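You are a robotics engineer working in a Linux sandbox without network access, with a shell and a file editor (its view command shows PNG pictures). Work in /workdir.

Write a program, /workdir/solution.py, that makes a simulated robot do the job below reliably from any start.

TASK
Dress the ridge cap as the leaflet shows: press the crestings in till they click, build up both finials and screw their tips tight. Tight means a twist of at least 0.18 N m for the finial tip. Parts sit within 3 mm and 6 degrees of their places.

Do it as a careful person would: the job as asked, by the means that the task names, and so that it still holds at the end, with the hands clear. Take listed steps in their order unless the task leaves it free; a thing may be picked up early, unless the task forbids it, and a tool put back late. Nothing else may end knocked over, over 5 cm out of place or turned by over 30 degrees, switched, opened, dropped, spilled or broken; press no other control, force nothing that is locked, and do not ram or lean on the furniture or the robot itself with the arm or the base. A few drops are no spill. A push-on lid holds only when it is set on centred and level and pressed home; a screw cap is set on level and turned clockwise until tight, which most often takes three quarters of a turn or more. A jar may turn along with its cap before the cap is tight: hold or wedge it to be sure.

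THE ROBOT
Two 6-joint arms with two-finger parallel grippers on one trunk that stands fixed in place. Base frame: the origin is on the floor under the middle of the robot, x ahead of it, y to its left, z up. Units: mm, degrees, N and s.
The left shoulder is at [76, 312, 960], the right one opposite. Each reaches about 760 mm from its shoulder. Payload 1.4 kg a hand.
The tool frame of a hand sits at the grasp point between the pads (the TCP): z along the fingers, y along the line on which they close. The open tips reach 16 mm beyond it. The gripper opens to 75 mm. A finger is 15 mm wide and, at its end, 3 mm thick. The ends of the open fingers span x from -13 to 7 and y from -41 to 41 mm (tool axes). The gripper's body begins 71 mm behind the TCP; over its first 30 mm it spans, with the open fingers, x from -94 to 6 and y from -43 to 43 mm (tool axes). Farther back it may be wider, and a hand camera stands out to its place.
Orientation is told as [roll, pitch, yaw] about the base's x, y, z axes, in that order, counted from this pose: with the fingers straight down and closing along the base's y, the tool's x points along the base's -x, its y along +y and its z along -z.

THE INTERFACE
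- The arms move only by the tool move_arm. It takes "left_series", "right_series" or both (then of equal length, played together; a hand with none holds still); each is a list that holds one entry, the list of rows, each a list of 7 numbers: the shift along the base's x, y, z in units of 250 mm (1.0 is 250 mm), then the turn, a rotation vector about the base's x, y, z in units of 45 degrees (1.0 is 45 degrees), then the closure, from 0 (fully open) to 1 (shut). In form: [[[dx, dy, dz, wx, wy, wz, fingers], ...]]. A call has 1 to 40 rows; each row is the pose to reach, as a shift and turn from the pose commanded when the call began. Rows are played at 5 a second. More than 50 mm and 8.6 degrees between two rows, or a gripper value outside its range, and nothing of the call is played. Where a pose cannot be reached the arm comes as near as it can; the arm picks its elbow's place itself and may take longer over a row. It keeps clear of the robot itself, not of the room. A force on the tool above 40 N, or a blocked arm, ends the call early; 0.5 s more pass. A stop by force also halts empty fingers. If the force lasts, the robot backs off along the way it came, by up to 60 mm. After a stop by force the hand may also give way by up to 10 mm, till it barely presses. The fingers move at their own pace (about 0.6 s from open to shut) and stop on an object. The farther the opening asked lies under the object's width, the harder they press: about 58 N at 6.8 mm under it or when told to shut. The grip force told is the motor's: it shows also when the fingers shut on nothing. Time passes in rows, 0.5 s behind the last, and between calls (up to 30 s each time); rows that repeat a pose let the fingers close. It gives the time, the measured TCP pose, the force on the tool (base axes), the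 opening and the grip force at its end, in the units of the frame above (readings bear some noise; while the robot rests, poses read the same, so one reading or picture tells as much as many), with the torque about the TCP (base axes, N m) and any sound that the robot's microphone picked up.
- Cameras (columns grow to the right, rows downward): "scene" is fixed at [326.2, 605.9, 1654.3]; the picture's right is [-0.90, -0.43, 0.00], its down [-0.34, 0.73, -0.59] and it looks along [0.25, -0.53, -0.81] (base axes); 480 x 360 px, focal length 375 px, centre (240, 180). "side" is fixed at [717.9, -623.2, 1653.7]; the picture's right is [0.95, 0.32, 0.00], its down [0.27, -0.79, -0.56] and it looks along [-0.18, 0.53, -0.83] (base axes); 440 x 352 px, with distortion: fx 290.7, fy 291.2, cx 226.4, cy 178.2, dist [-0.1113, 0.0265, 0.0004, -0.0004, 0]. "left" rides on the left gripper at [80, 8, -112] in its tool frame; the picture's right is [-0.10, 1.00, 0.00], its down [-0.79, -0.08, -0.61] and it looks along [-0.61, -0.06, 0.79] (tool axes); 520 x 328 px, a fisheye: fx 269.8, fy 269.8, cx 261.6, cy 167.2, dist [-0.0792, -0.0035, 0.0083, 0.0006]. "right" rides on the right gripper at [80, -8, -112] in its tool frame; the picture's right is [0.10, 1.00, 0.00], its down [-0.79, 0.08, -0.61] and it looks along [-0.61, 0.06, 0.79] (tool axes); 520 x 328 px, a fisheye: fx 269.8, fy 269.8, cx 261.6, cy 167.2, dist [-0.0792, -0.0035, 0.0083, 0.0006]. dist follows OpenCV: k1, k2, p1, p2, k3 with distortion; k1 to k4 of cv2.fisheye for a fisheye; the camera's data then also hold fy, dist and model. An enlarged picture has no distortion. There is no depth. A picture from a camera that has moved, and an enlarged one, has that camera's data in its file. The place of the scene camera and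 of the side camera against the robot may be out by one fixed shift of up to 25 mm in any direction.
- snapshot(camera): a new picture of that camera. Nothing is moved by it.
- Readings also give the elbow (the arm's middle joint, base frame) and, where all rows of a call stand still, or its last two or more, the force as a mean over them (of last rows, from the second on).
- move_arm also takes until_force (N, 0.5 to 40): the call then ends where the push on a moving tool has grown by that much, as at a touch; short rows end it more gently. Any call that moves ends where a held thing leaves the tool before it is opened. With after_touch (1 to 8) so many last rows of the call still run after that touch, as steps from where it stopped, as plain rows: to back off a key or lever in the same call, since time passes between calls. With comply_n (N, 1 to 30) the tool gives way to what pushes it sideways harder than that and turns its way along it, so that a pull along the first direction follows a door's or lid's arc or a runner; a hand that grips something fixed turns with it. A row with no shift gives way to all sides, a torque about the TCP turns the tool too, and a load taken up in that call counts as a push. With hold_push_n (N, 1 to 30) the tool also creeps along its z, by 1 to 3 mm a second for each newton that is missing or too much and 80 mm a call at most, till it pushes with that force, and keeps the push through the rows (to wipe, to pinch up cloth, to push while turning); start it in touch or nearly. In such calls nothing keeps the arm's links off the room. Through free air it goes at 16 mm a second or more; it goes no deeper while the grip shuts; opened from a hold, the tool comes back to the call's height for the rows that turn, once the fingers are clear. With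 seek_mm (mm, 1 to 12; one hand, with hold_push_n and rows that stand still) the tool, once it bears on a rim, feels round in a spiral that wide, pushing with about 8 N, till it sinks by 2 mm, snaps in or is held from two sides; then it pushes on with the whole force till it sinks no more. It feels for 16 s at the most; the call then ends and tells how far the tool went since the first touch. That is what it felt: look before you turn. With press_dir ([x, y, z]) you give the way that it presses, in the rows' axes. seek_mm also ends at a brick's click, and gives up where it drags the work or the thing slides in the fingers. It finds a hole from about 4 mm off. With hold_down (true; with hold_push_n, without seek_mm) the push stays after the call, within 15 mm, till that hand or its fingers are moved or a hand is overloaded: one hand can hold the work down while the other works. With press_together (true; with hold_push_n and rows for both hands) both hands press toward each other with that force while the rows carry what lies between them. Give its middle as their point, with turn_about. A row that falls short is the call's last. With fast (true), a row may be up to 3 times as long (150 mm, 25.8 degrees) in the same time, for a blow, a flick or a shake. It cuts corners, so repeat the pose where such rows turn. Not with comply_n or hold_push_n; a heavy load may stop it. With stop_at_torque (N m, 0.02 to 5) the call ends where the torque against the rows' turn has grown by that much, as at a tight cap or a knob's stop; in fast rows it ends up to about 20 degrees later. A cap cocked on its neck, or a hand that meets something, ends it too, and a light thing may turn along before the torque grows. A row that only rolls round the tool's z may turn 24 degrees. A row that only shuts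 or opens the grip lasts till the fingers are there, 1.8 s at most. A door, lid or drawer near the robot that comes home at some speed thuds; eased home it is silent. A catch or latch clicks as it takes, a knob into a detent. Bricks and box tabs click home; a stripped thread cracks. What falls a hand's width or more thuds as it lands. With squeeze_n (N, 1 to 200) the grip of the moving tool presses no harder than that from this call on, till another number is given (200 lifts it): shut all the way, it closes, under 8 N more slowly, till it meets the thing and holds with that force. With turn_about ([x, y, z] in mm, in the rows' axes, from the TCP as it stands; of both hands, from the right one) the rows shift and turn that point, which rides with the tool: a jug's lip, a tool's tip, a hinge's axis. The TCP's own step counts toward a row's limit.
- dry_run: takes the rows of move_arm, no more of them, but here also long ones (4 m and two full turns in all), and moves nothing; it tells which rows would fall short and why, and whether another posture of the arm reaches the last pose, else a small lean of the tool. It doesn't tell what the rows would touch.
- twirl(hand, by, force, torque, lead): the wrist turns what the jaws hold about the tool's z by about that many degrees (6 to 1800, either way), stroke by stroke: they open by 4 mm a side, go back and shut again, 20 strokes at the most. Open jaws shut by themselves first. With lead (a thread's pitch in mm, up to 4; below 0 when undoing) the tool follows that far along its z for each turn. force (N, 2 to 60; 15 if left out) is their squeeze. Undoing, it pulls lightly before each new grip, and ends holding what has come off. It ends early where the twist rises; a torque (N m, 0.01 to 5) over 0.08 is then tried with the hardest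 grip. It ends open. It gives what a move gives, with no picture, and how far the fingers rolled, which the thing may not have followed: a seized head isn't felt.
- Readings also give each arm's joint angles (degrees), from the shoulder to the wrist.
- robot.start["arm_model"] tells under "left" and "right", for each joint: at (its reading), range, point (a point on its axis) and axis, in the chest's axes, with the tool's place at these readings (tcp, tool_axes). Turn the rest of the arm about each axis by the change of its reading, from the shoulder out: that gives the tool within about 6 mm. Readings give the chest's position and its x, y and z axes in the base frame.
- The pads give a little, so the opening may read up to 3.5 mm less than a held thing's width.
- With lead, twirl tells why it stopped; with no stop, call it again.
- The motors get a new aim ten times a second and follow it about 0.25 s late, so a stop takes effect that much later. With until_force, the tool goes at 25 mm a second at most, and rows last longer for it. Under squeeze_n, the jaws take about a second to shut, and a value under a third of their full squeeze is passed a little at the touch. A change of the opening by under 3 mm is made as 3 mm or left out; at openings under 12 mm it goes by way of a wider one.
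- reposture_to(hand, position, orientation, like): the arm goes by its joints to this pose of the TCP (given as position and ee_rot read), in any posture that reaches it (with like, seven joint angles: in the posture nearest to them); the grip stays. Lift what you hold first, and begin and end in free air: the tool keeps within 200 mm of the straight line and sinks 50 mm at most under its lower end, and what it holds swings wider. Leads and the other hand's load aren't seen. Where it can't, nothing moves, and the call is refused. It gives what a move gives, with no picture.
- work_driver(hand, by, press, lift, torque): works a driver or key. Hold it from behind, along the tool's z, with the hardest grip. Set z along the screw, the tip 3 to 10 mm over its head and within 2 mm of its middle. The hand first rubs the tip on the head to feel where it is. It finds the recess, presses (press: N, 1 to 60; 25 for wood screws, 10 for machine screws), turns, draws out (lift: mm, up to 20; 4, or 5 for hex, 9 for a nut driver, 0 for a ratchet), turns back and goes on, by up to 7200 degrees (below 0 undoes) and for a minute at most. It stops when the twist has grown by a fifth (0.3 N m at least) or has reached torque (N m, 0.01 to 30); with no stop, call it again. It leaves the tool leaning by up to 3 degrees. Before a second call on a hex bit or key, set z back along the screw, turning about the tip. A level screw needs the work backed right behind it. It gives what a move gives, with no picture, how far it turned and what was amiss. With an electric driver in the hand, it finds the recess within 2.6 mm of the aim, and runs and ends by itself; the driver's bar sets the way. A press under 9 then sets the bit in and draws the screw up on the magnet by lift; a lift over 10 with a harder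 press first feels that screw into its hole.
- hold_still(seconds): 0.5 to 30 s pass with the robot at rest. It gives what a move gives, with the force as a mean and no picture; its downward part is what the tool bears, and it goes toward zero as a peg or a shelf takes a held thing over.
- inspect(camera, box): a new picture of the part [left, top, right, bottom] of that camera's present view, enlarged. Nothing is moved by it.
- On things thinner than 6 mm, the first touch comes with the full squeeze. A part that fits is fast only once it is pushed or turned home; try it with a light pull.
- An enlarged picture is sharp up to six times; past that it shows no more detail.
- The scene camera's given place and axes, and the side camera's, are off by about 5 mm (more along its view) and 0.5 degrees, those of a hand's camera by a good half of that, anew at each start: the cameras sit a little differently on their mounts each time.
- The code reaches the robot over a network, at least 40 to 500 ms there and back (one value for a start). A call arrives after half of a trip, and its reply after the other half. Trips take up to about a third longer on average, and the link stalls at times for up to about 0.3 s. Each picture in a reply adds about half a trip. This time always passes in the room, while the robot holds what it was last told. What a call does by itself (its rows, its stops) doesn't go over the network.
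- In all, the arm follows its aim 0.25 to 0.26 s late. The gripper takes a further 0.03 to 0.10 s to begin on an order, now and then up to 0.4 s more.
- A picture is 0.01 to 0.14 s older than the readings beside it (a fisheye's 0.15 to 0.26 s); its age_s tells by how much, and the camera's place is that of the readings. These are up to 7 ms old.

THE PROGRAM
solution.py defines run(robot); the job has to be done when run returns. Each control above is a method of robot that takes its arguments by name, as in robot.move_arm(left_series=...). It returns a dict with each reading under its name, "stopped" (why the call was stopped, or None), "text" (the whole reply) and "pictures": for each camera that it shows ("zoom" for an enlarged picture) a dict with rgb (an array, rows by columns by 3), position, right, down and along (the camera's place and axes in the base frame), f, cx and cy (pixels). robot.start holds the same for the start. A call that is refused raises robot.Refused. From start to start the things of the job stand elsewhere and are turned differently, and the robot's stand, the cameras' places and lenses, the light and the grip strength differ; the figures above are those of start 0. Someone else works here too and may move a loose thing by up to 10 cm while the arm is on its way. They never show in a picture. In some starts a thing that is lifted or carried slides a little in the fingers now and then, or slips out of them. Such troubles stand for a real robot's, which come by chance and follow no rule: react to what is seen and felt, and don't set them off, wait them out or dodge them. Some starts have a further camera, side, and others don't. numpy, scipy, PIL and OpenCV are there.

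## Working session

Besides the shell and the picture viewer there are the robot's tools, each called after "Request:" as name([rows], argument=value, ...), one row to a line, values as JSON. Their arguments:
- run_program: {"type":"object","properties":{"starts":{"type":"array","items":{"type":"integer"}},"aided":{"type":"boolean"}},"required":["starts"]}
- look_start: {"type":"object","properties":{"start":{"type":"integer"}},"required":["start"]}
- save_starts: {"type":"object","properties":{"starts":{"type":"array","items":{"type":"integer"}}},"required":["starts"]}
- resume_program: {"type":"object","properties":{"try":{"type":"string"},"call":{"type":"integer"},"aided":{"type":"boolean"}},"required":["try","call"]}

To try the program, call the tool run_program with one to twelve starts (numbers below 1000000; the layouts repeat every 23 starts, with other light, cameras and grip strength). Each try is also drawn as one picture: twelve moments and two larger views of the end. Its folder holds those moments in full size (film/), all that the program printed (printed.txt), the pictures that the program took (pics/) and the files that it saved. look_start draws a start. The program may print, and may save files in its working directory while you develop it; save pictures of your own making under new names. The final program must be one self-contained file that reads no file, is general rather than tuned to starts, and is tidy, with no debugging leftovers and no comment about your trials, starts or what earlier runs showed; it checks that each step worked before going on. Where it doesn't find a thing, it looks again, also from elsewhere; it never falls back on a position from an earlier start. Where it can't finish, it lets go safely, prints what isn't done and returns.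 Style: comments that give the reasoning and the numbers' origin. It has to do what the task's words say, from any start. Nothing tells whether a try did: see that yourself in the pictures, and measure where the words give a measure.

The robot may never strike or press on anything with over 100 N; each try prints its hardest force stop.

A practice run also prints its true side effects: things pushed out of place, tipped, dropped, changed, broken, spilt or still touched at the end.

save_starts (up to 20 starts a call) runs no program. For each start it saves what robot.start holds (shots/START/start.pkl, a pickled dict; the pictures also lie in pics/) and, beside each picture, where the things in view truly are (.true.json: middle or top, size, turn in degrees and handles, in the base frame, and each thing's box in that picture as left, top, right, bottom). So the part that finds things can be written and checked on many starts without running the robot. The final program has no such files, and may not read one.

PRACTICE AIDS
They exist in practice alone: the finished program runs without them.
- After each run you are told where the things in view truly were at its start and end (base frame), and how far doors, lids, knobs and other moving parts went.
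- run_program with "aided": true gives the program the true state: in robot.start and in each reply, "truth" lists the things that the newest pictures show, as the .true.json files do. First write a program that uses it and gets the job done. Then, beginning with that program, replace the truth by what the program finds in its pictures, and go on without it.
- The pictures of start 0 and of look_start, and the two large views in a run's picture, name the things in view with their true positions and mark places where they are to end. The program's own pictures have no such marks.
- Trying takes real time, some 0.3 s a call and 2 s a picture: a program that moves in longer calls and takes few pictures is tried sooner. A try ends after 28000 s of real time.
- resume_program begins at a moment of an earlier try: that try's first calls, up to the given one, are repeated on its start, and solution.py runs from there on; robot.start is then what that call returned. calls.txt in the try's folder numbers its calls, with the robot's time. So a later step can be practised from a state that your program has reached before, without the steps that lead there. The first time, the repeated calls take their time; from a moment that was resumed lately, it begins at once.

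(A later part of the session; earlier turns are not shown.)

```bash
cd /workdir; ls; cat build.sh; wc -l src/*; cat src/60_eyes.py src/70_survey.py
```

```text
E
F
L
__pycache__
build.sh
pics
runs
shots
solution.py
src
start0
tools
v
#!/bin/sh
# usage: build.sh [dev files...]
cd /workdir
if [ $# -gt 0 ]; then (echo "import os; os.environ['OMP_NUM_THREADS']=os.environ['OPENBLAS_NUM_THREADS']='1'"; cat src/*.py tools/hooks.py "$@") > solution.py; else cat src/*.py > solution.py; fi
python3 -m py_compile solution.py
    19 src/00_head.py
   174 src/10_geometry.py
   118 src/20_shapes.py
   137 src/30_pictures.py
    87 src/40_belief.py
   280 src/50_arm.py
   232 src/60_eyes.py
    80 src/65_room.py
   326 src/70_survey.py
   264 src/75_plans.py
   538 src/80_skills.py
    14 src/90_job.py
  2269 total

# ---------------------------------------------------------------- seeing

def pixel_rates(view, outline):
    """How the outline's pixels move with a small motion in the camera's frame: points x 2 x 6."""
    shifts = np.stack([view.pixels(outline.points + 0.01 * e) - outline.at for e in np.eye(3)], -1) / 0.01
    return np.concatenate([shifts, np.radians(np.cross(outline.points[:, None], shifts))], -1)


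class Look:
    """The pictures that one hand takes from one pose, and what follows from them."""

    def __init__(self, arm, things):
        self.arm, self.belief, self.things = arm, arm.belief, things
        arm.rest()
        self.wide = View(arm.robot.snapshot(camera=arm.name)["pictures"][arm.name])
        self.views = [self.wide]
        arm.note_pose(self.wide.told_pose @ inverse(arm.told_mount), arm.q)
        self.torques = arm.weight_torques(arm.q)
        # Any move takes up the joints' play anew, and a long one changes all of their wander.
        kept = np.exp(-0.15 * (arm.unseen > 0.05) - arm.unseen.max() / 25)
        self.belief.fade(arm.wander, WANDER, kept)
        self.belief.fade(arm.sway, SWAY, np.full(3, kept.min()))
        arm.unseen = np.zeros(6)
        self.quality, self.seen, self.proof = {}, {}, {}

    def camera(self, mean=None):
        mean = self.belief.mean if mean is None else mean
        tool = self.arm.true_chain(self.arm.q, mean, self.torques)[0]
        return tool @ self.arm.told_mount @ nudge(mean[self.arm.mount])

    def layout(self, mean):
        """For each thing and finger: its shape, its pose in the camera's frame, and how that
        pose moves with the belief. Also the solids of the hand that screen them."""
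        arm = self.arm
        tool, points, axes = arm.true_chain(arm.q, mean, self.torques)
        hand = inverse(arm.told_mount @ nudge(mean[arm.mount]))
        room = hand @ inverse(tool)
        on_hand = np.zeros((6, len(mean)))
        on_hand[:, arm.mount] = -np.eye(6)
        axes = axes @ room[:3, :3].T
        joints = -np.vstack([np.radians(np.cross(apply(room, points), axes)).T, axes.T])
        in_room = on_hand.copy()
        for slot, factor in ((arm.offset, 1), (arm.wander, 1), (arm.sag, self.torques), (arm.play, arm.way)):
            in_room[:, slot] = joints * factor
        in_room[:3, arm.base] = in_room[:3, arm.sway] = -room[:3, :3]

        items = {}
        for thing in self.things:
            if thing.holder in (None, arm):
                frame, rates = (hand, on_hand.copy()) if thing.holder else (room, in_room.copy())
                T = frame @ thing.at(mean)
                for mover in filter(None, (thing, thing.fitted_to)):
                    M = frame @ mover.at(mean)
                    rates[:, mover.slot] = twist_rates(M @ pose(R=turn(-mean[mover.slot[3:]])))
                items[thing] = thing.shape, T, rates
        screens = {"palm": (PALM, hand)}
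        for side in (1, -1):
            T = hand @ pose((0, side * arm.width / 2, 0))
            items[side], screens[side] = (FINGERS[side], T, on_hand), (FINGER_SCREENS[side], T)
        screens.update({key: item[:2] for key, item in items.items() if key not in screens})
        screens.update({"cleats": (CLEATS, items[thing][1]) for thing in self.things if thing.kind == "ridge"})
        return items, screens

    def outlines(self, views, targets, mean, most=300):
        items, screens = self.layout(mean)
        for view in views:
            for target in targets:
                shape, T, rates = items[target]
                if view.shows(apply(T, shape.corners), -60).any():
                    others = [solid for key, solid in screens.items() if key != target]
                    outline = contour(view, shape, T, others, most)
                    if len(outline.at) >= 8:
                        yield view, target, outline, rates

    def enlarge(self, point, half):
        """Takes an enlarged picture of what lies within half mm of a point of the room."""
        point = apply(inverse(self.camera()), point)
        size = self.wide.size
        reach = np.clip(half * self.wide.focal[0] / np.linalg.norm(point), 44, size[1] / 2 - 1)
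        middle = np.clip(self.wide.pixels(point), reach, size - reach)
        box = np.r_[middle - reach, middle + reach].astype(int).tolist()
        self.views.append(View(self.arm.robot.inspect(camera=self.arm.name, box=box)["pictures"]["zoom"]))
        return self.views[-1]

    def search(self, view, targets, draws=3000, finest=1, boldness=1.0):
        """Searches all that the belief allows for the best match of the outlines with the edges.

        It breeds from the best of many random draws, on ever finer edge maps. Returns the belief's
        mean for the best match, and its score.
        """
        mean = self.belief.mean
        found = list(self.outlines([view], targets, mean, 100))
        if not found:
            return mean, 0.0
        thin = slice(None, None, 1 + sum(len(outline.at) for _, _, outline, _ in found) // 250)
        at, normals, sign = (np.concatenate([getattr(outline, field) for _, _, outline, _ in found])[thin]
                             for field in ("at", "normals", "sign"))
        root = np.linalg.cholesky(self.belief.cov) * boldness
        moves = np.concatenate([pixel_rates(view, outline) @ (rates @ root)
                                for _, _, outline, rates in found])[thin]
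        # Only the few mixes of unknowns that move the outlines most are searched.
        U, spread, mixes = np.linalg.svd(moves.reshape(2 * len(at), -1), full_matrices=False)
        moves, mixes = (U[:, :7] * spread[:7]).T.astype(np.float32), mixes[:7]
        spread = spread[:7] / np.sqrt(len(at))
        way = np.round(np.arctan2(normals[:, 1], normals[:, 0]) / (np.pi / 8)).astype(int)
        layer = np.where(sign == 0, 16 + way % 8, (way + 8 * (sign > 0)) % 16)

        random = np.random.default_rng(0)
        crowd = random.normal(size=(draws, len(spread)))
        shrink = max(finest, 2 ** int(np.log2(max(np.linalg.norm(spread) / 6, 1))))
        while shrink >= finest:
            maps = view.edge_maps(shrink)
            for _ in range(4):
                P = ((crowd.astype(np.float32) @ moves).reshape(len(crowd), -1, 2) + at + 0.5) / shrink
                P = np.clip(P.astype(np.int32), 0, np.array(maps.shape[:0:-1]) - 1)
                score = maps[layer, P[..., 1], P[..., 0]].mean(1) - 0.004 * (crowd ** 2).sum(1)
                best = crowd[np.argsort(-score)[:max(draws // 100, 15)]]
                scatter = 0.5 / np.hypot(spread / (1.5 * shrink), 2)
                young = np.repeat(best, 12, 0)
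                crowd = np.vstack([best, young + random.normal(size=young.shape) * scatter])
            shrink //= 2
        return mean + root @ (best[0] @ mixes), score.max()

    def refine(self, views, targets, mean, reaches=(6, 4, 3, 2)):
        """Draws the outlines onto the nearest edges, sought within ever fewer pixels.

        Returns the new mean and covariance. self.quality then tells for each target which share
        of its outline lies on an edge, and self.seen how many points that was judged by.
        """
        prior = np.linalg.inv(self.belief.cov)
        for reach in reaches:
            H, pull = prior.copy(), prior @ (self.belief.mean - mean)
            hits = dict.fromkeys(targets, 0.0)
            self.seen.update(hits)
            for view, target, outline, rates in self.outlines(views, targets, mean):
                # The shapes are right to about 0.15 mm and the edges to about half a pixel.
                grain = max(0.55, 0.15 * view.focal[0] / np.linalg.norm(outline.points, axis=1).mean())
                offset, strength = view.edge_offsets(outline.at, outline.normals, outline.sign,
                                                     round(reach * grain / 0.55))
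                sigma = grain * max(1, reach / 2)
                weight = np.clip((strength - 0.5) / 3, 0, 1) / (1 + (offset / sigma) ** 2) ** 2
                # Neighbouring points share their errors, so a long outline counts for few of them.
                weight *= min(0.5, 30 / len(offset)) / sigma ** 2
                J = (pixel_rates(view, outline) * outline.normals[..., None]).sum(1)
                H += rates.T @ (J.T * weight @ J) @ rates
                pull += rates.T @ (J.T @ (weight * offset))
                worth = np.where(outline.rim, 1, 0.4)
                hits[target] += worth @ ((np.abs(offset) < 2 * grain) & (strength > 1))
                self.seen[target] += worth.sum()
            cov = np.linalg.inv(H)
            mean = mean + cov @ pull
        self.quality.update({target: hits[target] / max(self.seen[target], 1) for target in targets})
        return mean, (cov + cov.T) / 2

    def shake(self, views, ridge, rounds=90):
        """Refines from many starts round the best fit so far, and returns the best one.

        Edges that run side by side can hold a single fit some degrees off, above all in the roll
        about the ridge's length. So every other start differs by just such a roll.
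        """
        random = np.random.default_rng(0)
        best, start = -1, self.belief.mean
        for k in range(rounds):
            result = self.refine(views, [ridge], start, (8, 6, 4, 3, 2))
            if self.quality[ridge] > best:
                best, (mean, cov) = self.quality[ridge], result
            _, T, rates = self.layout(mean)[0][ridge]
            if k % 2:
                roll = T[:3, 0] @ rates[3:]
                start = mean + cov @ roll / (roll @ cov @ roll) * random.uniform(-7, 7)
            else:
                jolt = np.linalg.solve(np.linalg.cholesky(rates @ cov @ rates.T).T, random.normal(size=6))
                start = mean + cov @ rates.T @ jolt * 4 * 10 ** random.uniform()
        return mean

    def accept(self, views, targets, mean, reaches=(6, 4, 3, 2)):
        """Refines and believes. self.proof keeps each target's best quality in any picture."""
        self.belief.mean, self.belief.cov = self.refine(views, targets, mean, reaches)
        for target in targets:
            self.proof[target] = max(self.proof.get(target, 0), self.quality[target])

    def sees_through(self, part):
        """Whether the last picture shows the rod's edges where a finial's part should hide them.

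        Some 0.9 of a bare rod's outline lies on edges, and at most 0.25 of a covered one's.
        """
        view, screens = self.views[-1], self.layout(self.belief.mean)[1]
        body, ridge = screens.pop(part), screens.pop(part.fitted_to)
        rod = contour(view, *ridge, screens.values())
        behind = rod.rim & hidden(rod.points, [body])
        return behind.sum() >= 6 and np.mean(
            view.edge_offsets(rod.at[behind], rod.normals[behind], rod.sign[behind], 4)[1] > 3) > 0.6

    def mouth_scores(self, globe, bores):
        """How well the last enlarged picture agrees with a globe's bore running in each direction.

        A mouth is a spot 9 mm wide and 20 mm from the middle, less than half as bright as what is
        round it. Where it would be seen edge on, the picture tells nothing and the score is 0.
        """
        view, room = self.views[-1], inverse(self.camera())
        middle, bores = apply(room, globe.spot()[0]), bores @ room[:3, :3].T
        facing = -bores @ unit(middle)
        mm = view.focal[0] / np.linalg.norm(middle)
        grey = cv2.GaussianBlur(view.rgb.mean(2).astype(np.float32), (0, 0), 2 * mm)
        darkness = 1 - grey / (cv2.morphologyEx(grey, cv2.MORPH_CLOSE, np.ones((int(14 * mm),) * 2)) + 1)
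        at = view.pixels(middle + 20 * bores * np.sign(facing)[:, None])
        columns, rows = np.clip(at, 0, view.size - 1).astype(int).T
        return np.minimum(np.abs(facing) / 0.7, 1) ** 4 * (darkness[rows, columns] - 0.18)

    def on_level(self, pixels, height):
        """The points at that height over the table which pixels of the wide picture show."""
        camera = self.camera()
        rays = self.wide.rays(pixels) @ camera[:3, :3].T
        return camera[:3, 3] + rays * (TABLE + height - camera[2, 3]) / np.minimum(rays[..., 2:], -0.05)

    def masks(self):
        """Which pixels of the wide picture are white, which dark, and which show the work area
        with nothing known in front of it."""
        pixels = np.stack(np.meshgrid(*[np.arange(n) for n in self.wide.size]), -1)
        points = self.on_level(pixels, 0)
        free = on_work_area(points)
        points = apply(inverse(self.camera()), points)
        free &= self.wide.shows(points)
        screened = hidden(points[::2, ::2].reshape(-1, 3), self.layout(self.belief.mean)[1].values())
        screened = screened.reshape(free[::2, ::2].shape).astype(np.uint8)
        free &= cv2.resize(cv2.dilate(screened, np.ones((5, 5))), self.wide.size) == 0
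        rgb = cv2.GaussianBlur(self.wide.rgb, (0, 0), 0.7).astype(float)
        # Most of the work area is bare mat. The parts are about twice or half as bright.
        mat = np.median(rgb[free], 0) if free.any() else np.full(3, 128)
        white = rgb.min(2) > 1.42 * mat.min()
        return white, rgb.max(2) < 0.62 * mat.max(), free

# ---------------------------------------------------------------- finding the things

# Places of the tool (x, y to the arm's side, z, lean, bearing to the arm's side) from which its
# camera overlooks its half of the table. All are well above the rods and the leaflet.
LOOKOUTS = [(470, 150, 1010, 22, 0), (385, 160, 1000, 15, 0), (385, 400, 1000, 15, 0),
            (530, 400, 1000, 27, 0), (500, 300, 1010, 25, -25), (480, 500, 1000, 25, 30)]
PARKED = (330, 480, 1020, 30, 25)
# The shares of its outline on edges by which a thing counts as found, as still there, and as not
# gone. Wrong shapes reach 0.4 among white things, and 0.15 on the bare mat.
SURE, LIKELY, FAINT = 0.55, 0.45, 0.25


def beside(arm, x, y, z, lean, bearing):
    return pose((x, arm.side * y, z), hand_axes(lean, arm.side * bearing))


class Trouble(Exception):
    """A step can't be done as things stand."""


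class Bench:
    """The arms, and the things on the table as far as they have been found."""

    def __init__(self, robot):
        self.belief, self.mishaps = Belief(), (Trouble, robot.Refused, np.linalg.LinAlgError)
< truncated lines 291-300 >
...t]
        return np.vstack([apply(self.ridge.at(), CLOUDS["cleats"])] + [apply(T, CLOUDS["rack"]) for T in racks]
                         + [apply(thing.at(), CLOUDS[thing.kind]) for thing in self.things
                            if not thing.holder and thing not in left_out])

    def travel(self, arm, goal, width=None):
        """Each leg of the route has to be seen done before the next, or the soft arm cuts corners."""
        for T in route(arm, goal, self.cloud()):
            for attempt in range(7):
                if np.linalg.norm((arm.tool() - T)[:3, 3]) < (15 if attempt else 0 if T is goal else 1):
                    break
                if attempt == 6:
                    raise Trouble(f"the {arm.name} arm is held up")
                arm.go(T, width=width)
                if arm.held:
                    self.check_grip(arm)

    def visit(self, arm, lookout):
        self.park(arm.other)
        self.travel(arm, beside(arm, *lookout), None if arm.held else OPEN)

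    def check_grip(self, arm):
        if not arm.holding():
            raise Trouble(f"the {arm.held.kind} isn't in the hand")

    def look(self, arm, *spots):
        """Fits the arm and the known things to a wide picture, and then to enlarged ones of the
        spots (a point of the room, and how many mm round it)."""
        look = Look(arm, self.things)
        for thing in self.things:
            if thing.holder is arm:
                thing.may_slide(0.7, 1)
            elif not thing.fitted_to:
                thing.doubt(0.25, 0.05, 0.03, 0.1)
        # Nothing is taken for settled, or an early misfit would never be shaken off.
        self.belief.loosen(arm.offset, [0.05, 0.05, 0.05, 0.1, 0.1, 0.1])
        self.belief.loosen(arm.base, 0.3)
        targets = [thing for thing in self.things if thing.holder is None]
        look.accept([look.wide], targets, look.search(look.wide, targets)[0])
        if arm.held:
            look.accept([look.wide], [arm.held], look.search(look.wide, [arm.held], boldness=2)[0])
            targets.append(arm.held)
        for thing in targets:
            if (thing.loose or thing.holder) and look.seen[thing] > 25 and look.proof[thing] < LIKELY:
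                self.seek_nearby(look, thing)
        if spots:
            look.accept([look.enlarge(*spot) for spot in spots], targets, self.belief.mean)
        for thing in targets:
            if thing.kind == "hood" and not thing.fitted_to and look.seen[thing] > 60 and look.quality[thing] < 0.72:
                self.seek_turned(look, look.views[-1], thing)
        return look

    def seek_turned(self, look, view, hood):
        """A hood's cone fits its picture however it is turned, so other turns are tried for its flat end."""
        before, results = self.belief.cov.copy(), []
        self.belief.loosen(hood.slot[5:], 20)
        for angle in range(-60, 61, 6):
            mean = self.belief.mean.copy()
            mean[hood.slot[5]] += angle
            mean = look.refine([view], [hood], mean, (4, 3, 2))[0]
            results.append((look.quality[hood] + 0.07 * (angle == 0), angle, mean))
        _, angle, mean = max(results)
        if angle:
            look.accept([view], [hood], mean, (3, 2))
        else:
            self.belief.cov = before

    def seek_nearby(self, look, thing):
        """Follows a part that has slid in the fingers or been nudged on the table."""
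        before = self.belief.mean.copy(), self.belief.cov.copy(), thing.guess
        if thing.holder:
            thing.may_slide(6, 10)
        else:
            thing.put(thing.at(), 10, 0.5, 0.2, 6)
        mean = look.refine([look.wide], [thing], look.search(look.wide, [thing])[0])[0]
        if look.quality[thing] > max(SURE, look.proof[thing] + 0.2):
            look.accept([look.wide], [thing], mean, (3, 2))
        else:
            self.belief.mean, self.belief.cov, thing.guess = before

    def calibrate(self, arm):
        """Finds from the open fingers how the camera sits on the hand."""
        look = Look(arm, [])
        mean = look.search(look.wide, [1, -1])[0]
        look.accept([look.wide], [1, -1], mean)
        for side in (1, -1):
            look.enlarge(apply(arm.tool(), (0, side * arm.width / 2, -5)), 35)
        look.accept(look.views, [1, -1], self.belief.mean)
        return min(look.quality.values()) > 0.5

    def find_ridge(self, look):
        """Looks for a white bar of the ridge's size, and returns the belief's mean for the best fit
        of the ridge's outline to it."""
        white, _, free = look.masks()
        cell = 5
        grid = np.stack(np.meshgrid(np.arange(400, 950, cell), np.arange(-500, 500, cell), TABLE + 30), -1)[:, :, 0]
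        at = look.wide.pixels(apply(inverse(look.camera()), grid)).astype(np.float32)
        plan = cv2.remap(((white - 0.4) * free).astype(np.float32), at[..., 0], at[..., 1], cv2.INTER_LINEAR)
        around = np.stack(np.meshgrid(*[np.arange(-40, 41) * cell] * 2, 0), -1)[:, :, 0]
        guesses = []
        for yaw in range(0, 180, 6):
            beyond = (np.abs(apply(standing(0, 0, 0, -yaw), around)[..., :2]) - (152, 48)).max(-1)
            inside, outside = beyond < 0, (beyond > 10) & (beyond < 35)
            match = cv2.filter2D(plan, -1, inside / inside.sum() - outside / outside.sum(),
                                 borderType=cv2.BORDER_CONSTANT)
            guesses.append((match.max(), *grid.reshape(-1, 3)[match.argmax(), :2], yaw))
        ridge, results = self.ridge, []
        ridge.kind = "ridge"
        look.things = [ridge]
        for _, x, y, yaw in sorted(guesses)[-4:]:
            ridge.put(standing(x, y, TABLE, yaw), 20, 0.1, 0.05, 5)
            mean = look.refine([look.wide], [ridge], look.search(look.wide, [ridge], 20000)[0],
                               (10, 8, 6, 4, 3, 2))[0]
            results.append((look.quality[ridge], len(results), ridge.guess, mean))
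        _, _, guess, mean = max(results)
        ridge.put(guess, 20, 0.1, 0.05, 5)
        return mean

    def take_bearings(self, arm):
        """Fits an arm that knows little of its errors to the ridge, with both rods enlarged."""
        look, ridge = Look(arm, self.things), self.ridge
        before = self.belief.mean
        if ridge in self.things:
            mean = look.search(look.wide, [thing for thing in self.things if not thing.holder], 20000)[0]
        else:
            mean = self.find_ridge(look)
        self.belief.mean = look.refine([look.wide], [ridge], mean)[0]
        for x in (-ROD_X, ROD_X):
            look.enlarge(apply(ridge.at(), (x, 0, 85)), 110)
        mean = look.shake(look.views, ridge)
        look.refine(look.views, [ridge], mean, (2,))
        if look.quality[ridge] < SURE:
            self.belief.mean = before
            return False
        look.accept(look.views, [ridge], mean, (3, 2))
        self.things[:] = [ridge] + [thing for thing in self.things if thing is not ridge]
        return True

    def identify(self, look, pixel):
        """Tries every part's shape on an enlarged picture of a spot, and keeps one that fits."""
        view = look.enlarge(look.on_level(pixel, 25), 65)
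        thing, trials = self.spare[-1], []
        look.things = self.things + [thing]

        def suppose(kind, yaw, tilt, propped=False):
            R = turn((0, 0, yaw)) @ turn((tilt, 0, 0))
            thing.kind, thing.guess = kind, pose(R=R)
            middle = R @ thing.shape.middle
            # A cresting may come to rest in, on or against its rack, so its height is open then.
            prop = 8 if kind in CRESTINGS and kind in self.dropped else 4 * propped
            foot = RACK_TOP * (kind in CRESTINGS and not tilt) + prop - (thing.shape.corners @ R[2]).min()
            x, y, _ = look.on_level(pixel, foot + 0.8 * middle[2]) - middle
            thing.put(pose((x, y, TABLE + foot), R), 9, *((prop, 7) if prop else (1, 0.2)), 10)

        # What was dropped may lie on its side or be propped on something, and may have felled others.
        fallen = [(kind, tilt) for kind, tilt in LYING.items() if self.dropped and kind in FINIAL]
        fallen += [(kind, LYING[kind] + slope) for kind in self.dropped & set(CRESTINGS) for slope in (-28, 0, 20)]
        for kind, tilt in [*product(HEIGHT, [0]), *fallen]:
            for yaw in range(0, 360 if tilt or kind == "hood" else 180 if kind in CRESTINGS else 1, 30):
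                suppose(kind, yaw, tilt)
                trials.append((look.search(view, [thing], 800, finest=4)[1], (kind, yaw, tilt)))
        guesses = [guess for _, guess in sorted(trials, reverse=True)]
        guesses = guesses[:4] + [(*guess, True) for guess in guesses if guess[0] in self.dropped - {"globe"}][:4]
        results = []
        for guess in guesses:
            suppose(*guess)
            mean = look.refine([view], [thing], look.search(view, [thing], finest=2)[0], (8, 6, 4, 3, 2))[0]
            # Such freedom has to pay for itself.
            results.append((look.quality[thing] * (look.seen[thing] > 40) - 0.1 * any(guess[2:]), guess, mean))
        quality, guess, mean = max(results, key=lambda result: result[0])
        kind, look.things = guess[0], self.things
        # White on white, a part's inner edges may not show. Then it has to beat the other shapes clearly.
        rival = max([0] + [other for other, (other_kind, *_), _ in results if other_kind != kind])
        if quality < np.clip(1.5 * rival, LIKELY, SURE):
            return None
        suppose(*guess)
        thing.stands = kind != "globe" and not guess[2]
        self.things.append(self.spare.pop())
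        look.accept([view], [thing], mean, (3, 2))
        if kind == "hood":
            self.seek_turned(look, view, thing)
        thing.credit = look.proof[thing]
        # One on the same spot was known before. There are two of a kind, so a third is a mistake.
        twins = [other for other in self.things if other.kind == kind]
        for other in twins[:-1]:
            if other.loose and np.linalg.norm((other.at() - thing.at())[:3, 3]) < 25:
                other.credit = 0
        weakest = min((other for other in twins if not other.holder), key=lambda other: other.credit)
        if len(twins) > 2 or weakest.credit == 0:
            self.forget(weakest)
        return thing

    def forget(self, thing):
        if thing.fitted_to:
            self.dropped.add(thing.kind)
        self.things.remove(thing)
        thing.holder = thing.fitted_to = None
        self.spare.append(thing)

    def discover(self, look):
        """Drops what the wide picture fails to show, and identifies its white and dark spots that
        nothing explains."""
        for thing in [thing for thing in self.things if thing.loose and look.seen[thing] > 25]:
            thing.credit = look.proof[thing]
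            if thing.credit < 0.3:
                self.forget(thing)
        white, dark, free = look.masks()
        spots = ((white | dark) & free).astype(np.uint8)
        eye = look.camera()[:3, 3]
        # The leaflet is one large patch once its print is bridged.
        count, labels, stats, middles = cv2.connectedComponentsWithStats(
            cv2.morphologyEx(spots, cv2.MORPH_CLOSE, np.ones((3, 3))))
        scale = np.linalg.norm(look.on_level(middles[1:], 25) - eye, axis=1) / look.wide.focal[0]
        area = np.r_[0, stats[1:, cv2.CC_STAT_AREA] * scale ** 2]
        spots &= ((area > 200) & (area < 12000))[labels]
        for _ in range(16):
            depth = cv2.distanceTransform(spots, cv2.DIST_L2, 3)
            if depth.max() < 2.5:
                break
            pixel = np.array(np.unravel_index(depth.argmax(), depth.shape)[::-1], float)
            scale = np.linalg.norm(look.on_level(pixel, 25) - eye) / look.wide.focal[0]
            patch = np.argwhere(spots & (labels == labels.flat[depth.argmax()]))[:, ::-1]
            for _ in range(3):
                near = patch[np.linalg.norm(patch - pixel, axis=1) * scale < 45]
                pixel = near.mean(0)
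            if (len(near) * scale ** 2 > 200 and scale < 2.2 and not self.by_leaflet(look.on_level(pixel, 25))
                    and self.identify(look, pixel)):
                spots &= look.masks()[2]
                near = near[np.linalg.norm(near - pixel, axis=1) * scale < 10]
            spots[near[:, 1], near[:, 0]] = 0

    def by_leaflet(self, point):
        """Whether a point lies behind the ridge, where the leaflet stands and shows parts of its own."""
        ridge = self.ridge.at()
        along, across, _ = apply(inverse(ridge), point)
        return abs(along) < 240 and across * np.sign(ridge[0, 1]) > 60

    def missing(self):
        return [kind for kind in HEIGHT if sum(thing.kind == kind for thing in self.things) < 2]

    def survey(self):
        """Each arm finds how its camera sits, and then where it stands among the things."""
        for arm in self.arms:
            calibrated = oriented = False
            for k, lookout in enumerate(LOOKOUTS):
                if k >= 4 and oriented:
                    break
                arm.go(beside(arm, *lookout), step=40, width=OPEN)
                calibrated = calibrated or self.calibrate(arm)
                oriented = oriented or self.take_bearings(arm)
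                if oriented:
                    look = self.look(arm)
                    # Wrong bearings show from the next lookout.
                    if look.proof[self.ridge] < LIKELY:
                        self.reorient(arm)
                    else:
                        self.discover(look)
            arm.go(beside(arm, *PARKED), step=40)
            if not oriented:
                raise Trouble("the ridge cap isn't to be seen")
        for thing in self.things:
            thing.stands = True

    def reorient(self, arm):
        """Takes an arm's errors and the ridge's place for unknown again, in case a misfit has crept in."""
        self.ridge.doubt(10, 0.1, 0.05, 3)
        self.belief.loosen(arm.offset, OFFSET)
        self.belief.loosen(arm.base, 3)
        for lookout in LOOKOUTS:
            self.visit(arm, lookout)
            if self.take_bearings(arm):
                break
        self.look(arm)
        self.park(arm)

    def search(self, kind, arms):
        """Goes from lookout to lookout till both parts of a kind are known. One that isn't found
        standing may have fallen, and is sought once more as such."""
        for lookouts, arm in product((LOOKOUTS[:4], LOOKOUTS[4:]), arms):
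            for lookout in lookouts:
                if kind in self.missing():
                    self.visit(arm, lookout)
                    self.discover(self.look(arm))
            self.park(arm)
        if kind in self.missing() and kind not in self.dropped:
            self.dropped.add(kind)
            self.search(kind, arms)

    def park(self, arm):
        if np.linalg.norm((arm.tool() - beside(arm, *PARKED))[:3, 3]) > 40:
            self.travel(arm, beside(arm, *PARKED))
```

```bash
cd /workdir; cat src/80_skills.py
```

```text
# ---------------------------------------------------------------- handling a part

STROKES = 45         # about twice as many as the thread's 5.6 turns take
ATTEMPTS = 8         # at each place


class Fitter(Bench):
    """Takes the parts and fits them."""

    # ------------------------------------------------------------ taking and setting down

    def sight(self, plan, proof):
        """Makes sure, by that share of its outline, that the part is where the plan has it."""
        part, planned = plan.part, plan.part.at()
        if self.look(plan.arm, part.spot()).proof[part] < proof:
            self.forget(part)
            raise Trouble(f"the {part.kind} isn't where it was")
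        change = inverse(planned) @ part.at()
        if np.linalg.norm(change[:3, 3]) > 15 or np.linalg.norm(turn_of(change)) > 15:
            raise Trouble(f"the {part.kind} has moved")

    def take(self, plan, proof, grip=None):
        """Grips a part and lifts it."""
        arm, part, grip = plan.arm, plan.part, GRIPS[grip or plan.part.kind]

        def stance(rise=0):
            return raised(upright(part.at()) @ plan.take, rise)

        # The fingertips stay 15 mm over the part till it has been seen to be still there.
        top = apply(part.at(), part.shape.corners)[:, 2].max()
        self.travel(arm, stance(top - apply(stance(), PAD)[2] + 24), grip.width + grip.spare)
        part.doubt(2, 0.5, 0.3, 2)
        self.sight(plan, proof)
        arm.go(stance(6), step=8)
        # A hand that doesn't come to rest may have its fingertips on the table, so it aims higher then.
        for rise in (5, 0, 1, 2, 3):
            self.sight(plan, proof)
            if arm.settle(stance(rise), PAD, (1.5, 1.5, 1.0, 1.5, 1.5, 1.5)) < 1.7 and rise < 5:
                break
        else:
            raise Trouble(f"the hand doesn't come to rest at the {part.kind}")
        if part.kind in CRESTINGS and not part.flat:
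            self.emptied.append(inverse(self.ridge.at()) @ stance() @ inverse(plan.put))
        arm.grip(0)
        # The jaws centre the part and square it up. A round or two-faced one counts as turned the
        # way in which it will be set down.
        off = inverse(arm.tool()) @ stance()
        off = nudge(np.r_[off[:3, 3], turn_of(off)] * (1, 0, 1, 0, 1, 0))
        part.put(off @ inverse(plan.put), 0.3, 0.3, 0.5, 0.5, holder=arm)
        part.may_slide(1.2, 1)
        arm.held, arm.gripped, arm.taken_at, arm.sounds = part, grip.width, arm.tool(), ""
        self.check_grip(arm)
        arm.go(raised(arm.tool(), 45), step=8, free=False, push=0.5 * UP)
        self.check_grip(arm)
        self.look(arm, part.spot(15))

    def let_go(self, arm):
        part, grip = arm.held, GRIPS[arm.held.kind]
        arm.rest()
        arm.grip(max(grip.width, arm.gripped) + (LETTING_GO if part.kind in CRESTINGS else grip.spare))
        arm.held = None

    def back_off(self, arm):
        """Draws the open hand back from a part, or straight up if something stands behind it."""
        T = arm.tool()
        path = [pose(-35 * T[:3, 2]) @ T, pose(-60 * T[:3, 2] + 10 * UP) @ T]
        if min(gaps(arm, B, arm.width, self.cloud())[1] for B in path) < 10:
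            path = [raised(T, 45)]
        arm.go(*path, step=8)

    def spots(self, arm, part, goal):
        visited = [thing.at()[:3, 3] for thing in self.loose()] + 2 * [goal[:3, 3]]
        return sorted(free_spots(arm, part.kind, goal, visited, self.cloud(part)), key=lambda spot: spot[0])

    def set_down(self, arm, tool=None):
        """Lets the part that is in the hand go on the table: with the hand at the given pose, or
        on a free spot that is handy for this arm's rod, or else where it came from."""
        part, spot = arm.held, None
        if tool is None:
            goal = min((self.ridge.at() @ place_of(part.kind, end) for end in (1, -1)),
                       key=lambda T: np.linalg.norm(T[:3, 3] - arm.points[0]))
            spot = cheapest(settings(arm, part, self.spots(arm, part, goal), goal, self.cloud(part)))
            tool = arm.taken_at

        def stance(rise):
            return raised(spot[1] @ inverse(part.at()) if spot else tool, rise)

        self.travel(arm, stance(LEEWAY))
        self.look(arm, part.spot(15))
        self.check_grip(arm)
        arm.go(stance(0), step=4, free=False, push=-UP)
        x, y, _ = apply(part.in_room(), HEIGHT[part.kind] / 2 * UP)
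        yaw = heading(part.in_room()[:3, 0])
        self.let_go(arm)
        part.put(standing(x, y, TABLE, yaw), 3, 0.5, 0.2, 3)
        self.back_off(arm)
        self.look(arm, part.spot())
        # How a globe or a fallen part has come to rest remains to be seen.
        if part.kind == "globe":
            part.stands = False
        elif not part.stands:
            self.forget(part)

    def put_back(self, arm):
        """Returns the cresting that is in the hand to its rack."""
        part, slot = arm.held, self.emptied[-1]
        self.enter(arm, slot)
        arm.go(self.over(arm, slot, 0), step=4, free=False, push=-UP)
        self.let_go(arm)
        part.put(self.ridge.at() @ slot, 1, 1, 1, 1)
        self.back_off(arm)

    # ------------------------------------------------------------ making room

    def loose(self, *kinds):
        return [thing for thing in self.things if thing.loose and thing.kind in (kinds or FINIAL)]

    def nearest_first(self, T):
        return sorted(self.arms, key=lambda arm: np.linalg.norm(T[:3, 3] - arm.points[0]))

    def choose(self, parts, goal):
        """The best way to fill a place, by the nearest arm and with the first part if that is easy."""
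        best = None
        for part, arm in product(parts, self.nearest_first(goal)):
            cloud = self.cloud(part)
            ways = raisings(arm, part, part.at(), goal, cloud) if part.flat else plans(arm, part, goal, cloud)
            best = cheapest([*ways, *filter(None, [best])])
            if best and best.cost < 1.5:
                break
        return best

    def most_in_the_way(self, plan, goal=None):
        tools = [plan.part.at() @ plan.take] + ([] if goal is None else [goal @ plan.put])
        return max((other for other in self.loose() if other is not plan.part), default=plan.part,
                   key=lambda other: sum(stance_cost(plan.arm, T, OPEN, 0, apply(other.at(), CLOUDS[other.kind]))
                                         for T in tools))

    def rake(self, take, hook, proof):
        """Draws a hood nearer that stands beyond the fingertips' reach."""
        arm, tip, hood = take.arm, take.part, hook.part

        def stance(drawn, rise):
            tool = hood.at() @ between(hook.take, hook.put, drawn)
            return raised(tool @ inverse(take.put), rise) @ inverse(tip.at())

        self.take(take, proof, "knob")
        # From the level hand only the neck is in view, so the hood is first seen from a steeper one.
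        start = stance(0, 45)
        self.travel(arm, drawn_in(arm, pose(start[:3, 3], hand_axes(42, heading(start[:3, 2])))))
        self.sight(hook, proof)
        self.travel(arm, stance(0, 30))
        for _ in range(2):
            self.look(arm, hood.spot())
            arm.settle(stance(0, 20), apply(tip.at(), (0, 0, 20)), (2, 2, 3, 3, 3, 3))
        for drawn, rise in ((0, -2), (1, 0), (0.8, 5), (0.8, 35)):
            arm.go(stance(drawn, rise), step=4, free=False)
        hood.put(pose((stance(0.8, 0) - stance(0, 0))[:3, 3]) @ hood.at(), 15, 0.5, 0.2, 10)
        self.look(arm, hood.spot())

    def pick_up(self, part, proof, depth=3):
        """Takes up the part, or a tip with which it has raked it nearer, or else a neighbour that
        is in the way of that. Returns the arm, if any of this can be done."""
        arm, bare = self.nearest_first(part.at())[0], self.cloud(*self.loose())
        plan, tips = easiest_hold(arm, part, bare), self.loose("tip")
        if part.kind == "hood" and tips and not (plan and plan.cost < AWKWARD):
            tip = min(tips, key=lambda tip: np.linalg.norm(tip.at()[:3, 3] - arm.points[0]))
            if raking := easiest_raking(arm, part, tip, self.cloud(part, tip)):
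                self.rake(*raking[1:], proof)
                return arm
            plan = (easiest_raking(arm, part, tip, bare) or [None])[-1]
        elif hold := easiest_hold(arm, part, self.cloud(part)):
            self.take(hold, proof)
            return arm
        return plan and depth and self.pick_up(self.most_in_the_way(plan), proof, depth - 1)

    def lay_out(self, part, goal, proof):
        """Turns a fallen cresting round, or moves it into the open, if either arm can."""
        for arm in self.nearest_first(part.at()):
            spots = [part.spot()[0]] + [T[:3, 3] for _, T in self.spots(arm, part, pose(arm.points[0]))[:12]]
            if laying := cheapest(layings(arm, part, goal, spots, self.cloud(part))):
                _, grip, plan, tool = laying
                self.take(plan, proof, grip)
                self.set_down(arm, tool)
                return True
        return False

    def make_way(self, part, goal, proof, itself):
        """Moves a neighbour that keeps the hand from a part or its goal, or else the part itself:
        nearer, or turned the better way."""
        if part.flat:
            return self.lay_out(part, goal, proof)
        bare = self.cloud(part, *self.loose())
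        plan = not itself and cheapest(plans(self.nearest_first(goal)[0], part, goal, bare))
        if plan and plan.cost < AWKWARD:
            part = self.most_in_the_way(plan, goal)
        arm = part.kind in FINIAL and self.pick_up(part, proof)
        if arm:
            self.set_down(arm)
        return bool(arm)

    def find_bore(self, arm, globe):
        """The direction of a globe's bore. If no lookout shows its mouth, that is the one which is
        hidden best from all of them."""
        bores = unit(np.random.default_rng(0).normal(size=(3000, 3)))
        scores = np.zeros(len(bores))
        for lookout in LOOKOUTS:
            self.visit(arm, lookout)
            look = self.look(arm, globe.spot())
            if look.seen[globe] > 60 and look.quality[globe] > LIKELY:
                scores += look.mouth_scores(globe, bores)
            if scores.max() > 0.12:
                break
        return bores[scores.argmax()]

    def stand_up(self, part, proof):
        """Turns a fallen part, or a globe that may have rolled, toward the upright.

        A globe drops onto a flat by itself once its bore is within 24 degrees of the vertical.
        """
        arm, axis = self.nearest_first(part.at())[0], part.at()[:3, 2]
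        if part.kind == "globe":
            axis = self.find_bore(arm, part)
            part.stands = abs(axis[2]) > np.cos(np.radians(20))
        if not part.stands:
            grip = "foot" if part.kind == "pedestal" else part.kind
            # It may roll on as it is let go, so it is kept well away from the table's edge.
            spots = [spot for spot in self.spots(arm, part, pose(arm.points[0]))
                     if on_work_area(spot[1][:3, 3], 90)]
            turning = cheapest(turnings(arm, part, grip, axis, spots[:5], self.cloud()))
            if not turning:
                raise Trouble(f"the {part.kind} has rolled out of reach")
            self.take(turning[1], proof, grip)
            self.set_down(arm, turning[2])

    def stock(self, kind, goal, proof):
        """The loose parts of a kind, once they have been looked for and all that can stand do."""
        for _ in range(8):
            self.search(kind, self.nearest_first(goal))
            fallen = [part for part in self.loose(kind) if not part.stands and kind in FINIAL]
            if not fallen:
                return self.loose(kind)
            self.stand_up(fallen[0], proof)
        raise Trouble(f"the {kind} won't stand up")

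    def fetch(self, kind, end, proof):
        """Gets a part into a hand that can fit it, and returns that arm."""
        for moves in range(5):
            goal = self.ridge.at() @ place_of(kind, end)
            parts = sorted(self.stock(kind, goal, proof),
                           key=lambda part: -end * (inverse(self.ridge.at()) @ part.at())[0, 3])
            if not parts:
                raise Trouble(f"no {kind} is to be seen")
            # A part that has slipped is taken again, even from its slot or its rod.
            parts = [part for part in parts if part.flat or np.linalg.norm((part.at() - goal)[:2, 3]) < 10] or parts
            plan = self.choose(parts, goal)
            if plan and plan.cost < AWKWARD or moves == 4:
                break
            if not self.make_way(parts[0], goal, proof, itself=kind == "hood" and moves % 2 == 0):
                break
        if not plan:
            # It may have been seen wrongly, so it is looked for anew.
            for part in self.loose(kind):
                self.forget(part)
            raise Trouble(f"the {kind} can't be reached")
        self.take(plan, proof)
        return plan.arm

    # ------------------------------------------------------------ fitting

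    def over(self, arm, place, height):
        """The hand's pose with its part at that height over a place on the ridge."""
        return raised(self.ridge.at() @ place, height) @ inverse(arm.held.at())

    def off_place(self, thing, place):
        """How far a part is from a place on the ridge: along it, across it and upward."""
        return (inverse(self.ridge.at()) @ thing.in_room() - place)[:3, 3]

    def height(self, arm, place):
        self.check_grip(arm)
        return self.off_place(arm.held, place)[2]

    def line_up(self, arm, place, height, tolerance, half=35):
        """Looks and corrects till a picture shows the part's lower end over its place."""
        part = arm.held
        lower_end = (0, 0, part.shape.corners[:, 2].min())
        for _ in range(8):
            self.check_grip(arm)
            self.look(arm, (apply(part.in_room(), lower_end), half))
            goal, point = self.over(arm, place, height), apply(part.at(), lower_end)
            if np.abs(arm.off_by(goal, point, tolerance)[0]).max() < 1:
                return
            arm.settle(goal, point, 0.8 * np.array(tolerance), tries=4)

    def enter(self, arm, place):
        """Brings the tenon into its slot, or the bore onto its rod."""
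        part, entry = arm.held, entry_of(arm.held.kind)
        self.travel(arm, self.over(arm, place, entry + LEEWAY))
        self.check_grip(arm)
        self.look(arm, part.spot(20))
        for _ in range(5):
            arm.go(self.over(arm, place, entry + 7), step=5)
            self.line_up(arm, place, entry + 6, (1.1, 1.1, 3.5, 1.5, 1.5, 1.5))
            arm.go(self.over(arm, place, entry - 10), step=3, free=False)
            # The arm is so soft that the least rubbing stops it, so it may need a light push.
            for force in (1.5, 3) if part.kind in CRESTINGS else (1, 2):
                if self.height(arm, place) > entry - 7:
                    arm.follow([arm.joints_for(self.over(arm, place, entry - 10))[0]], free=False, push=-force * UP)
            if self.height(arm, place) < entry - 6:
                return
        raise Trouble(f"the {part.kind} won't go in")

    def press(self, arm, place):
        """Presses a cresting straight down, harder each time, till it clicks.

        The aims that make a straight push lie 10 mm ahead of the hand for each newton, so it takes
        long rows to build it up. A push along a plain line would go sideways and tip the ridge.
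        Even so, friction and sag draw the hand toward the robot by about a third of the push, which
        cocks the tenon; so the push slants outward by about that share, more or less in turn. Some
        of it is kept at the end, or the arm would spring up and draw the tenon out.
        """
        def clicked():
            return "snap" in arm.sounds or "click" in arm.sounds

        away = unit((arm.tool()[:3, 3] - arm.points[0]) * (1, 1, 0))
        for force, slant in ((22, 0.2), (27, 0.3), (27, 0.1), (32, 0.3), (32, 0.15), (32, 0.42),
                             (37, 0.3), (37, 0.42), (42, 0.35)):
            if not clicked():
                arm.follow(arm.line([self.over(arm, place, 2)], 3), free=False, push=-3 * UP)
                self.check_grip(arm)
            if not clicked():
                aims = [arm.q + arm.yield_under(f * (slant * away - UP), arm.q)
                        for f in (6, 6, force, force, force, 8, 5, 3)]
                arm.send(aims, [1] * len(aims), fast=True)
        if not clicked():
            raise Trouble(f"the {arm.held.kind} doesn't click")

    def lower(self, arm, place):
        """Slides a round part down its rod till it rests."""
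        arm.go(self.over(arm, place, 0), step=8, free=False)
        if self.height(arm, place) > 2:
            arm.follow([arm.joints_for(self.over(arm, place, 0))[0]], free=False, push=-1.5 * UP)
        if self.height(arm, place) > 12:
            raise Trouble(f"the {arm.held.kind} sticks on its rod")

    def lower_hood(self, arm, place):
        """Slides a hood down its rod and past the ridge's end.

        Its flat end has 1 mm to spare there, so it is set square, drawn outward against the rod and
        tilted away; where it still catches, it is turned to and fro. It goes in short stages: held
        up in a long one, the arm would tip the ridge.
        """
        top, neck = RIDGE_TOP - PLATE_TOP, pose(GRIPS["hood"].height * UP)
        arm.go(self.over(arm, place, top + 9), step=8, free=False)
        self.line_up(arm, place, top + 9, (2.5, 2.5, 5, 1, 1, 0.7), 70)
        push = 1.5 * (self.ridge.at() @ place)[:3, 0] - UP
        for tilt, twist in ((1.5, 0), (3, 0), (3, 3), (3, -3), (0, 0)):
            before = np.inf
            while 2.5 < (height := self.height(arm, place)) < before - 2:
                swing = neck @ pose(R=turn(np.multiply((0, -tilt, twist), min(height / top, 1)))) @ inverse(neck)
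                arm.go(self.over(arm, place @ swing, max(height - 13, -3)), step=5, free=False, push=push)
                before = height
        if self.height(arm, place) > 6:
            raise Trouble("the hood sticks on its rod")

    def screw(self, arm, tip, place):
        """Turns a tip down its thread, stroke by stroke, till it is tight.

        In a quick swing the hand sways by over 8 mm, which would knock off a tip that only rests
        on its rod. So the strokes are slow till the thread has taken most of a turn.
        """
        stroke = longest_stroke(arm, upright(tip.at()), self.cloud(tip))
        if len(stroke) < 3:
            raise Trouble("the hand has no room to turn the tip")

        def poses(hands):
            return [upright(tip.at()) @ hand for hand in hands]

        def nearest():
            return int(np.argmin([np.linalg.norm(turn_of(T @ inverse(arm.tool()))) for T in poses(stroke)]))

        def measure():
            self.belief.loosen(tip.slot, [0, 0, 1, 0, 0, 0])
            self.look(arm, (apply(tip.at(), (0, 0, 5)), 30))
            return self.off_place(tip, place)[2]

        arm.grip(SWINGING)
        for count in range(STROKES):
            step = 15 if count < 3 else 50
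            arm.go(*poses(stroke[nearest()::-1]), step=step)
            if count % 3 == 0:
                measure()
            arm.settle(poses(stroke)[0], PAD, (2, 2, 1.5, 2, 2, 3), tries=3)
            arm.grip(0)
            if not arm.holding():
                arm.grip(SWINGING)
                self.forget(tip)
                raise Trouble("the tip isn't on its rod")
            tight = (not arm.go(*poses(stroke[1:]), step=step, free=False, stop_at_torque=0.2)
                     and self.tighten(arm, poses(stroke[nearest():])))
            tip.guess = raised(tip.guess, -PITCH * 8 * nearest() / 360)
            if tight:
                arm.rest()
            arm.grip(SWINGING)
            if tight and measure() < 1.5:
                return
        raise Trouble("the tip doesn't get tight")

    def tighten(self, arm, arc):
        """Goes on along the arc in small steps, and tells whether the tip got tight.

        The joints' friction adds up to 0.11 N m to the reading, so 0.32 leaves more than the 0.18 asked.
        """
        firm = 0
        for A, B in zip(arc, arc[1:]):
            for share in (0.5, 1):
                arm.go(between(A, B, share), step=50, free=False)
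                firm += arm.twist > 0.32
                if firm == 3 or arm.twist > 0.48:
                    return True
        return False

    def fitted(self, kind, end):
        return next((thing for thing in self.things
                     if thing.kind == kind and thing.fitted_to and thing.guess[0, 3] * end > 0), None)

    def seat(self, part, place):
        """Takes a part for sitting in its place. A tip first rests on the end of its rod."""
        tip = part.kind == "tip"
        part.put(raised(place, THREAD * tip), 0.4, 2 if tip else 0.5, 0.3, 0.5, fitted_to=self.ridge)

    def confirm(self, arm, part):
        """Makes sure that a part shows in its place. White on white its outline may be faint; then
        it is viewed from the lookouts too, and must at least not turn up on the table.

        The outline alone isn't enough, since a washer's also fits the hood's bare neck.
        """
        part.credit = 0
        for lookout in (None, *LOOKOUTS):
            if lookout:
                self.visit(arm, lookout)
            look = self.look(arm, part.spot(20))
            if part.kind in FINIAL and look.sees_through(part):
                part.credit = 0
                break
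            part.credit = max(part.credit, look.proof[part])
            if lookout:
                self.discover(look)
            if not part.fitted_to or part.credit >= LIKELY:
                break
        if part.fitted_to and part.credit < FAINT:
            self.forget(part)
        if not part.fitted_to:
            raise Trouble("a part isn't in its place")
        part.credit = 1.0

    def fit(self, kind, end, proof):
        place = place_of(kind, end)
        arm, part = self.nearest_first(self.ridge.at() @ place)[0], self.fitted(kind, end)
        if not part:
            arm = next((arm for arm in self.arms if arm.held), None) or self.fetch(kind, end, proof)
            part = arm.held
            self.enter(arm, place)
            if kind in CRESTINGS:
                self.press(arm, place)
            elif kind == "hood":
                self.lower_hood(arm, place)
            else:
                self.lower(arm, place)
            self.let_go(arm)
            self.seat(part, place)
        if kind == "tip":
            self.screw(arm, part, place)
        self.back_off(arm)
        self.confirm(arm, part)
        self.park(arm)

    # ------------------------------------------------------------ when things go wrong

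    def recover(self, arm, kind, end, attempt):
        """Brings a hand up clear. A part that has left it has to be found anew, unless it was over
        its place, and one that can't be fitted as it is held is set down."""
        place, part = place_of(kind, end), arm.held
        # What it has learnt of its friction and aim while it was held up by something is worthless.
        arm.lead, arm.droop, arm.aim_known = FRICTION_LEAD, np.zeros(6), False
        if not part:
            return
        at_place = (np.abs(self.off_place(part, place)) < (10, 10, entry_of(kind) + LEEWAY + 7)).all()
        if not arm.holding():
            seated = self.over(arm, place, 0)
            self.dropped.add(part.kind)
            self.let_go(arm)
            if not at_place:
                self.forget(part)
            elif kind in FINIAL[1:]:
                # Whether it has dropped onto its rod shows from where it would have been let go.
                self.seat(part, place)
                arm.go(seated, step=8)
            else:
                # A cresting isn't home yet, and a hood may hang on the ridge's end.
                hung = (RIDGE_TOP - PLATE_TOP) * (kind == "hood")
                part.put(raised(self.ridge.at() @ place, hung), 1, 2 + hung / 2, 1, 1 + hung / 10)
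                self.back_off(arm)
            return
        if at_place:
            arm.go(self.over(arm, place, entry_of(kind) + LEEWAY), step=8, free=False, push=UP)
            part.may_slide(2, 6)
        # A globe may have turned in the fingers without that showing, and so may a part that keeps failing.
        if part.kind in FINIAL and (part.kind != kind or kind == "globe" or attempt % 3 == 0 or not part.stands
                                    or strain(arm, self.over(arm, place, 0)) > AWKWARD):
            self.set_down(arm)

    def fill(self, kind, end):
        """Fills one place on the ridge, trying again where a step fails."""
        for attempt in range(ATTEMPTS):
            try:
                for arm in self.arms if attempt else ():
                    self.recover(arm, kind, end, attempt)
                for arm in self.nearest_first(self.ridge.at() @ place_of(kind, end)) if attempt in (2, 4) else ():
                    self.reorient(arm)
                # A part that is found again where it seemed to be gone is just hard to make out.
                return self.fit(kind, end, proof=FAINT if attempt else LIKELY)
            except self.mishaps as mishap:
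                if attempt == ATTEMPTS - 1:
                    raise
                print(f"Trying again: {mishap}.")

    def withdraw(self):
        """Empties the hands as gently as it can, and takes them clear."""
        for arm in self.arms:
            with suppress(*self.mishaps):
                if arm.held:
                    (self.put_back if arm.held.kind in CRESTINGS else self.set_down)(arm)
            with suppress(*self.mishaps):
                if arm.held:
                    self.let_go(arm)
                    self.back_off(arm)
                self.park(arm)
```

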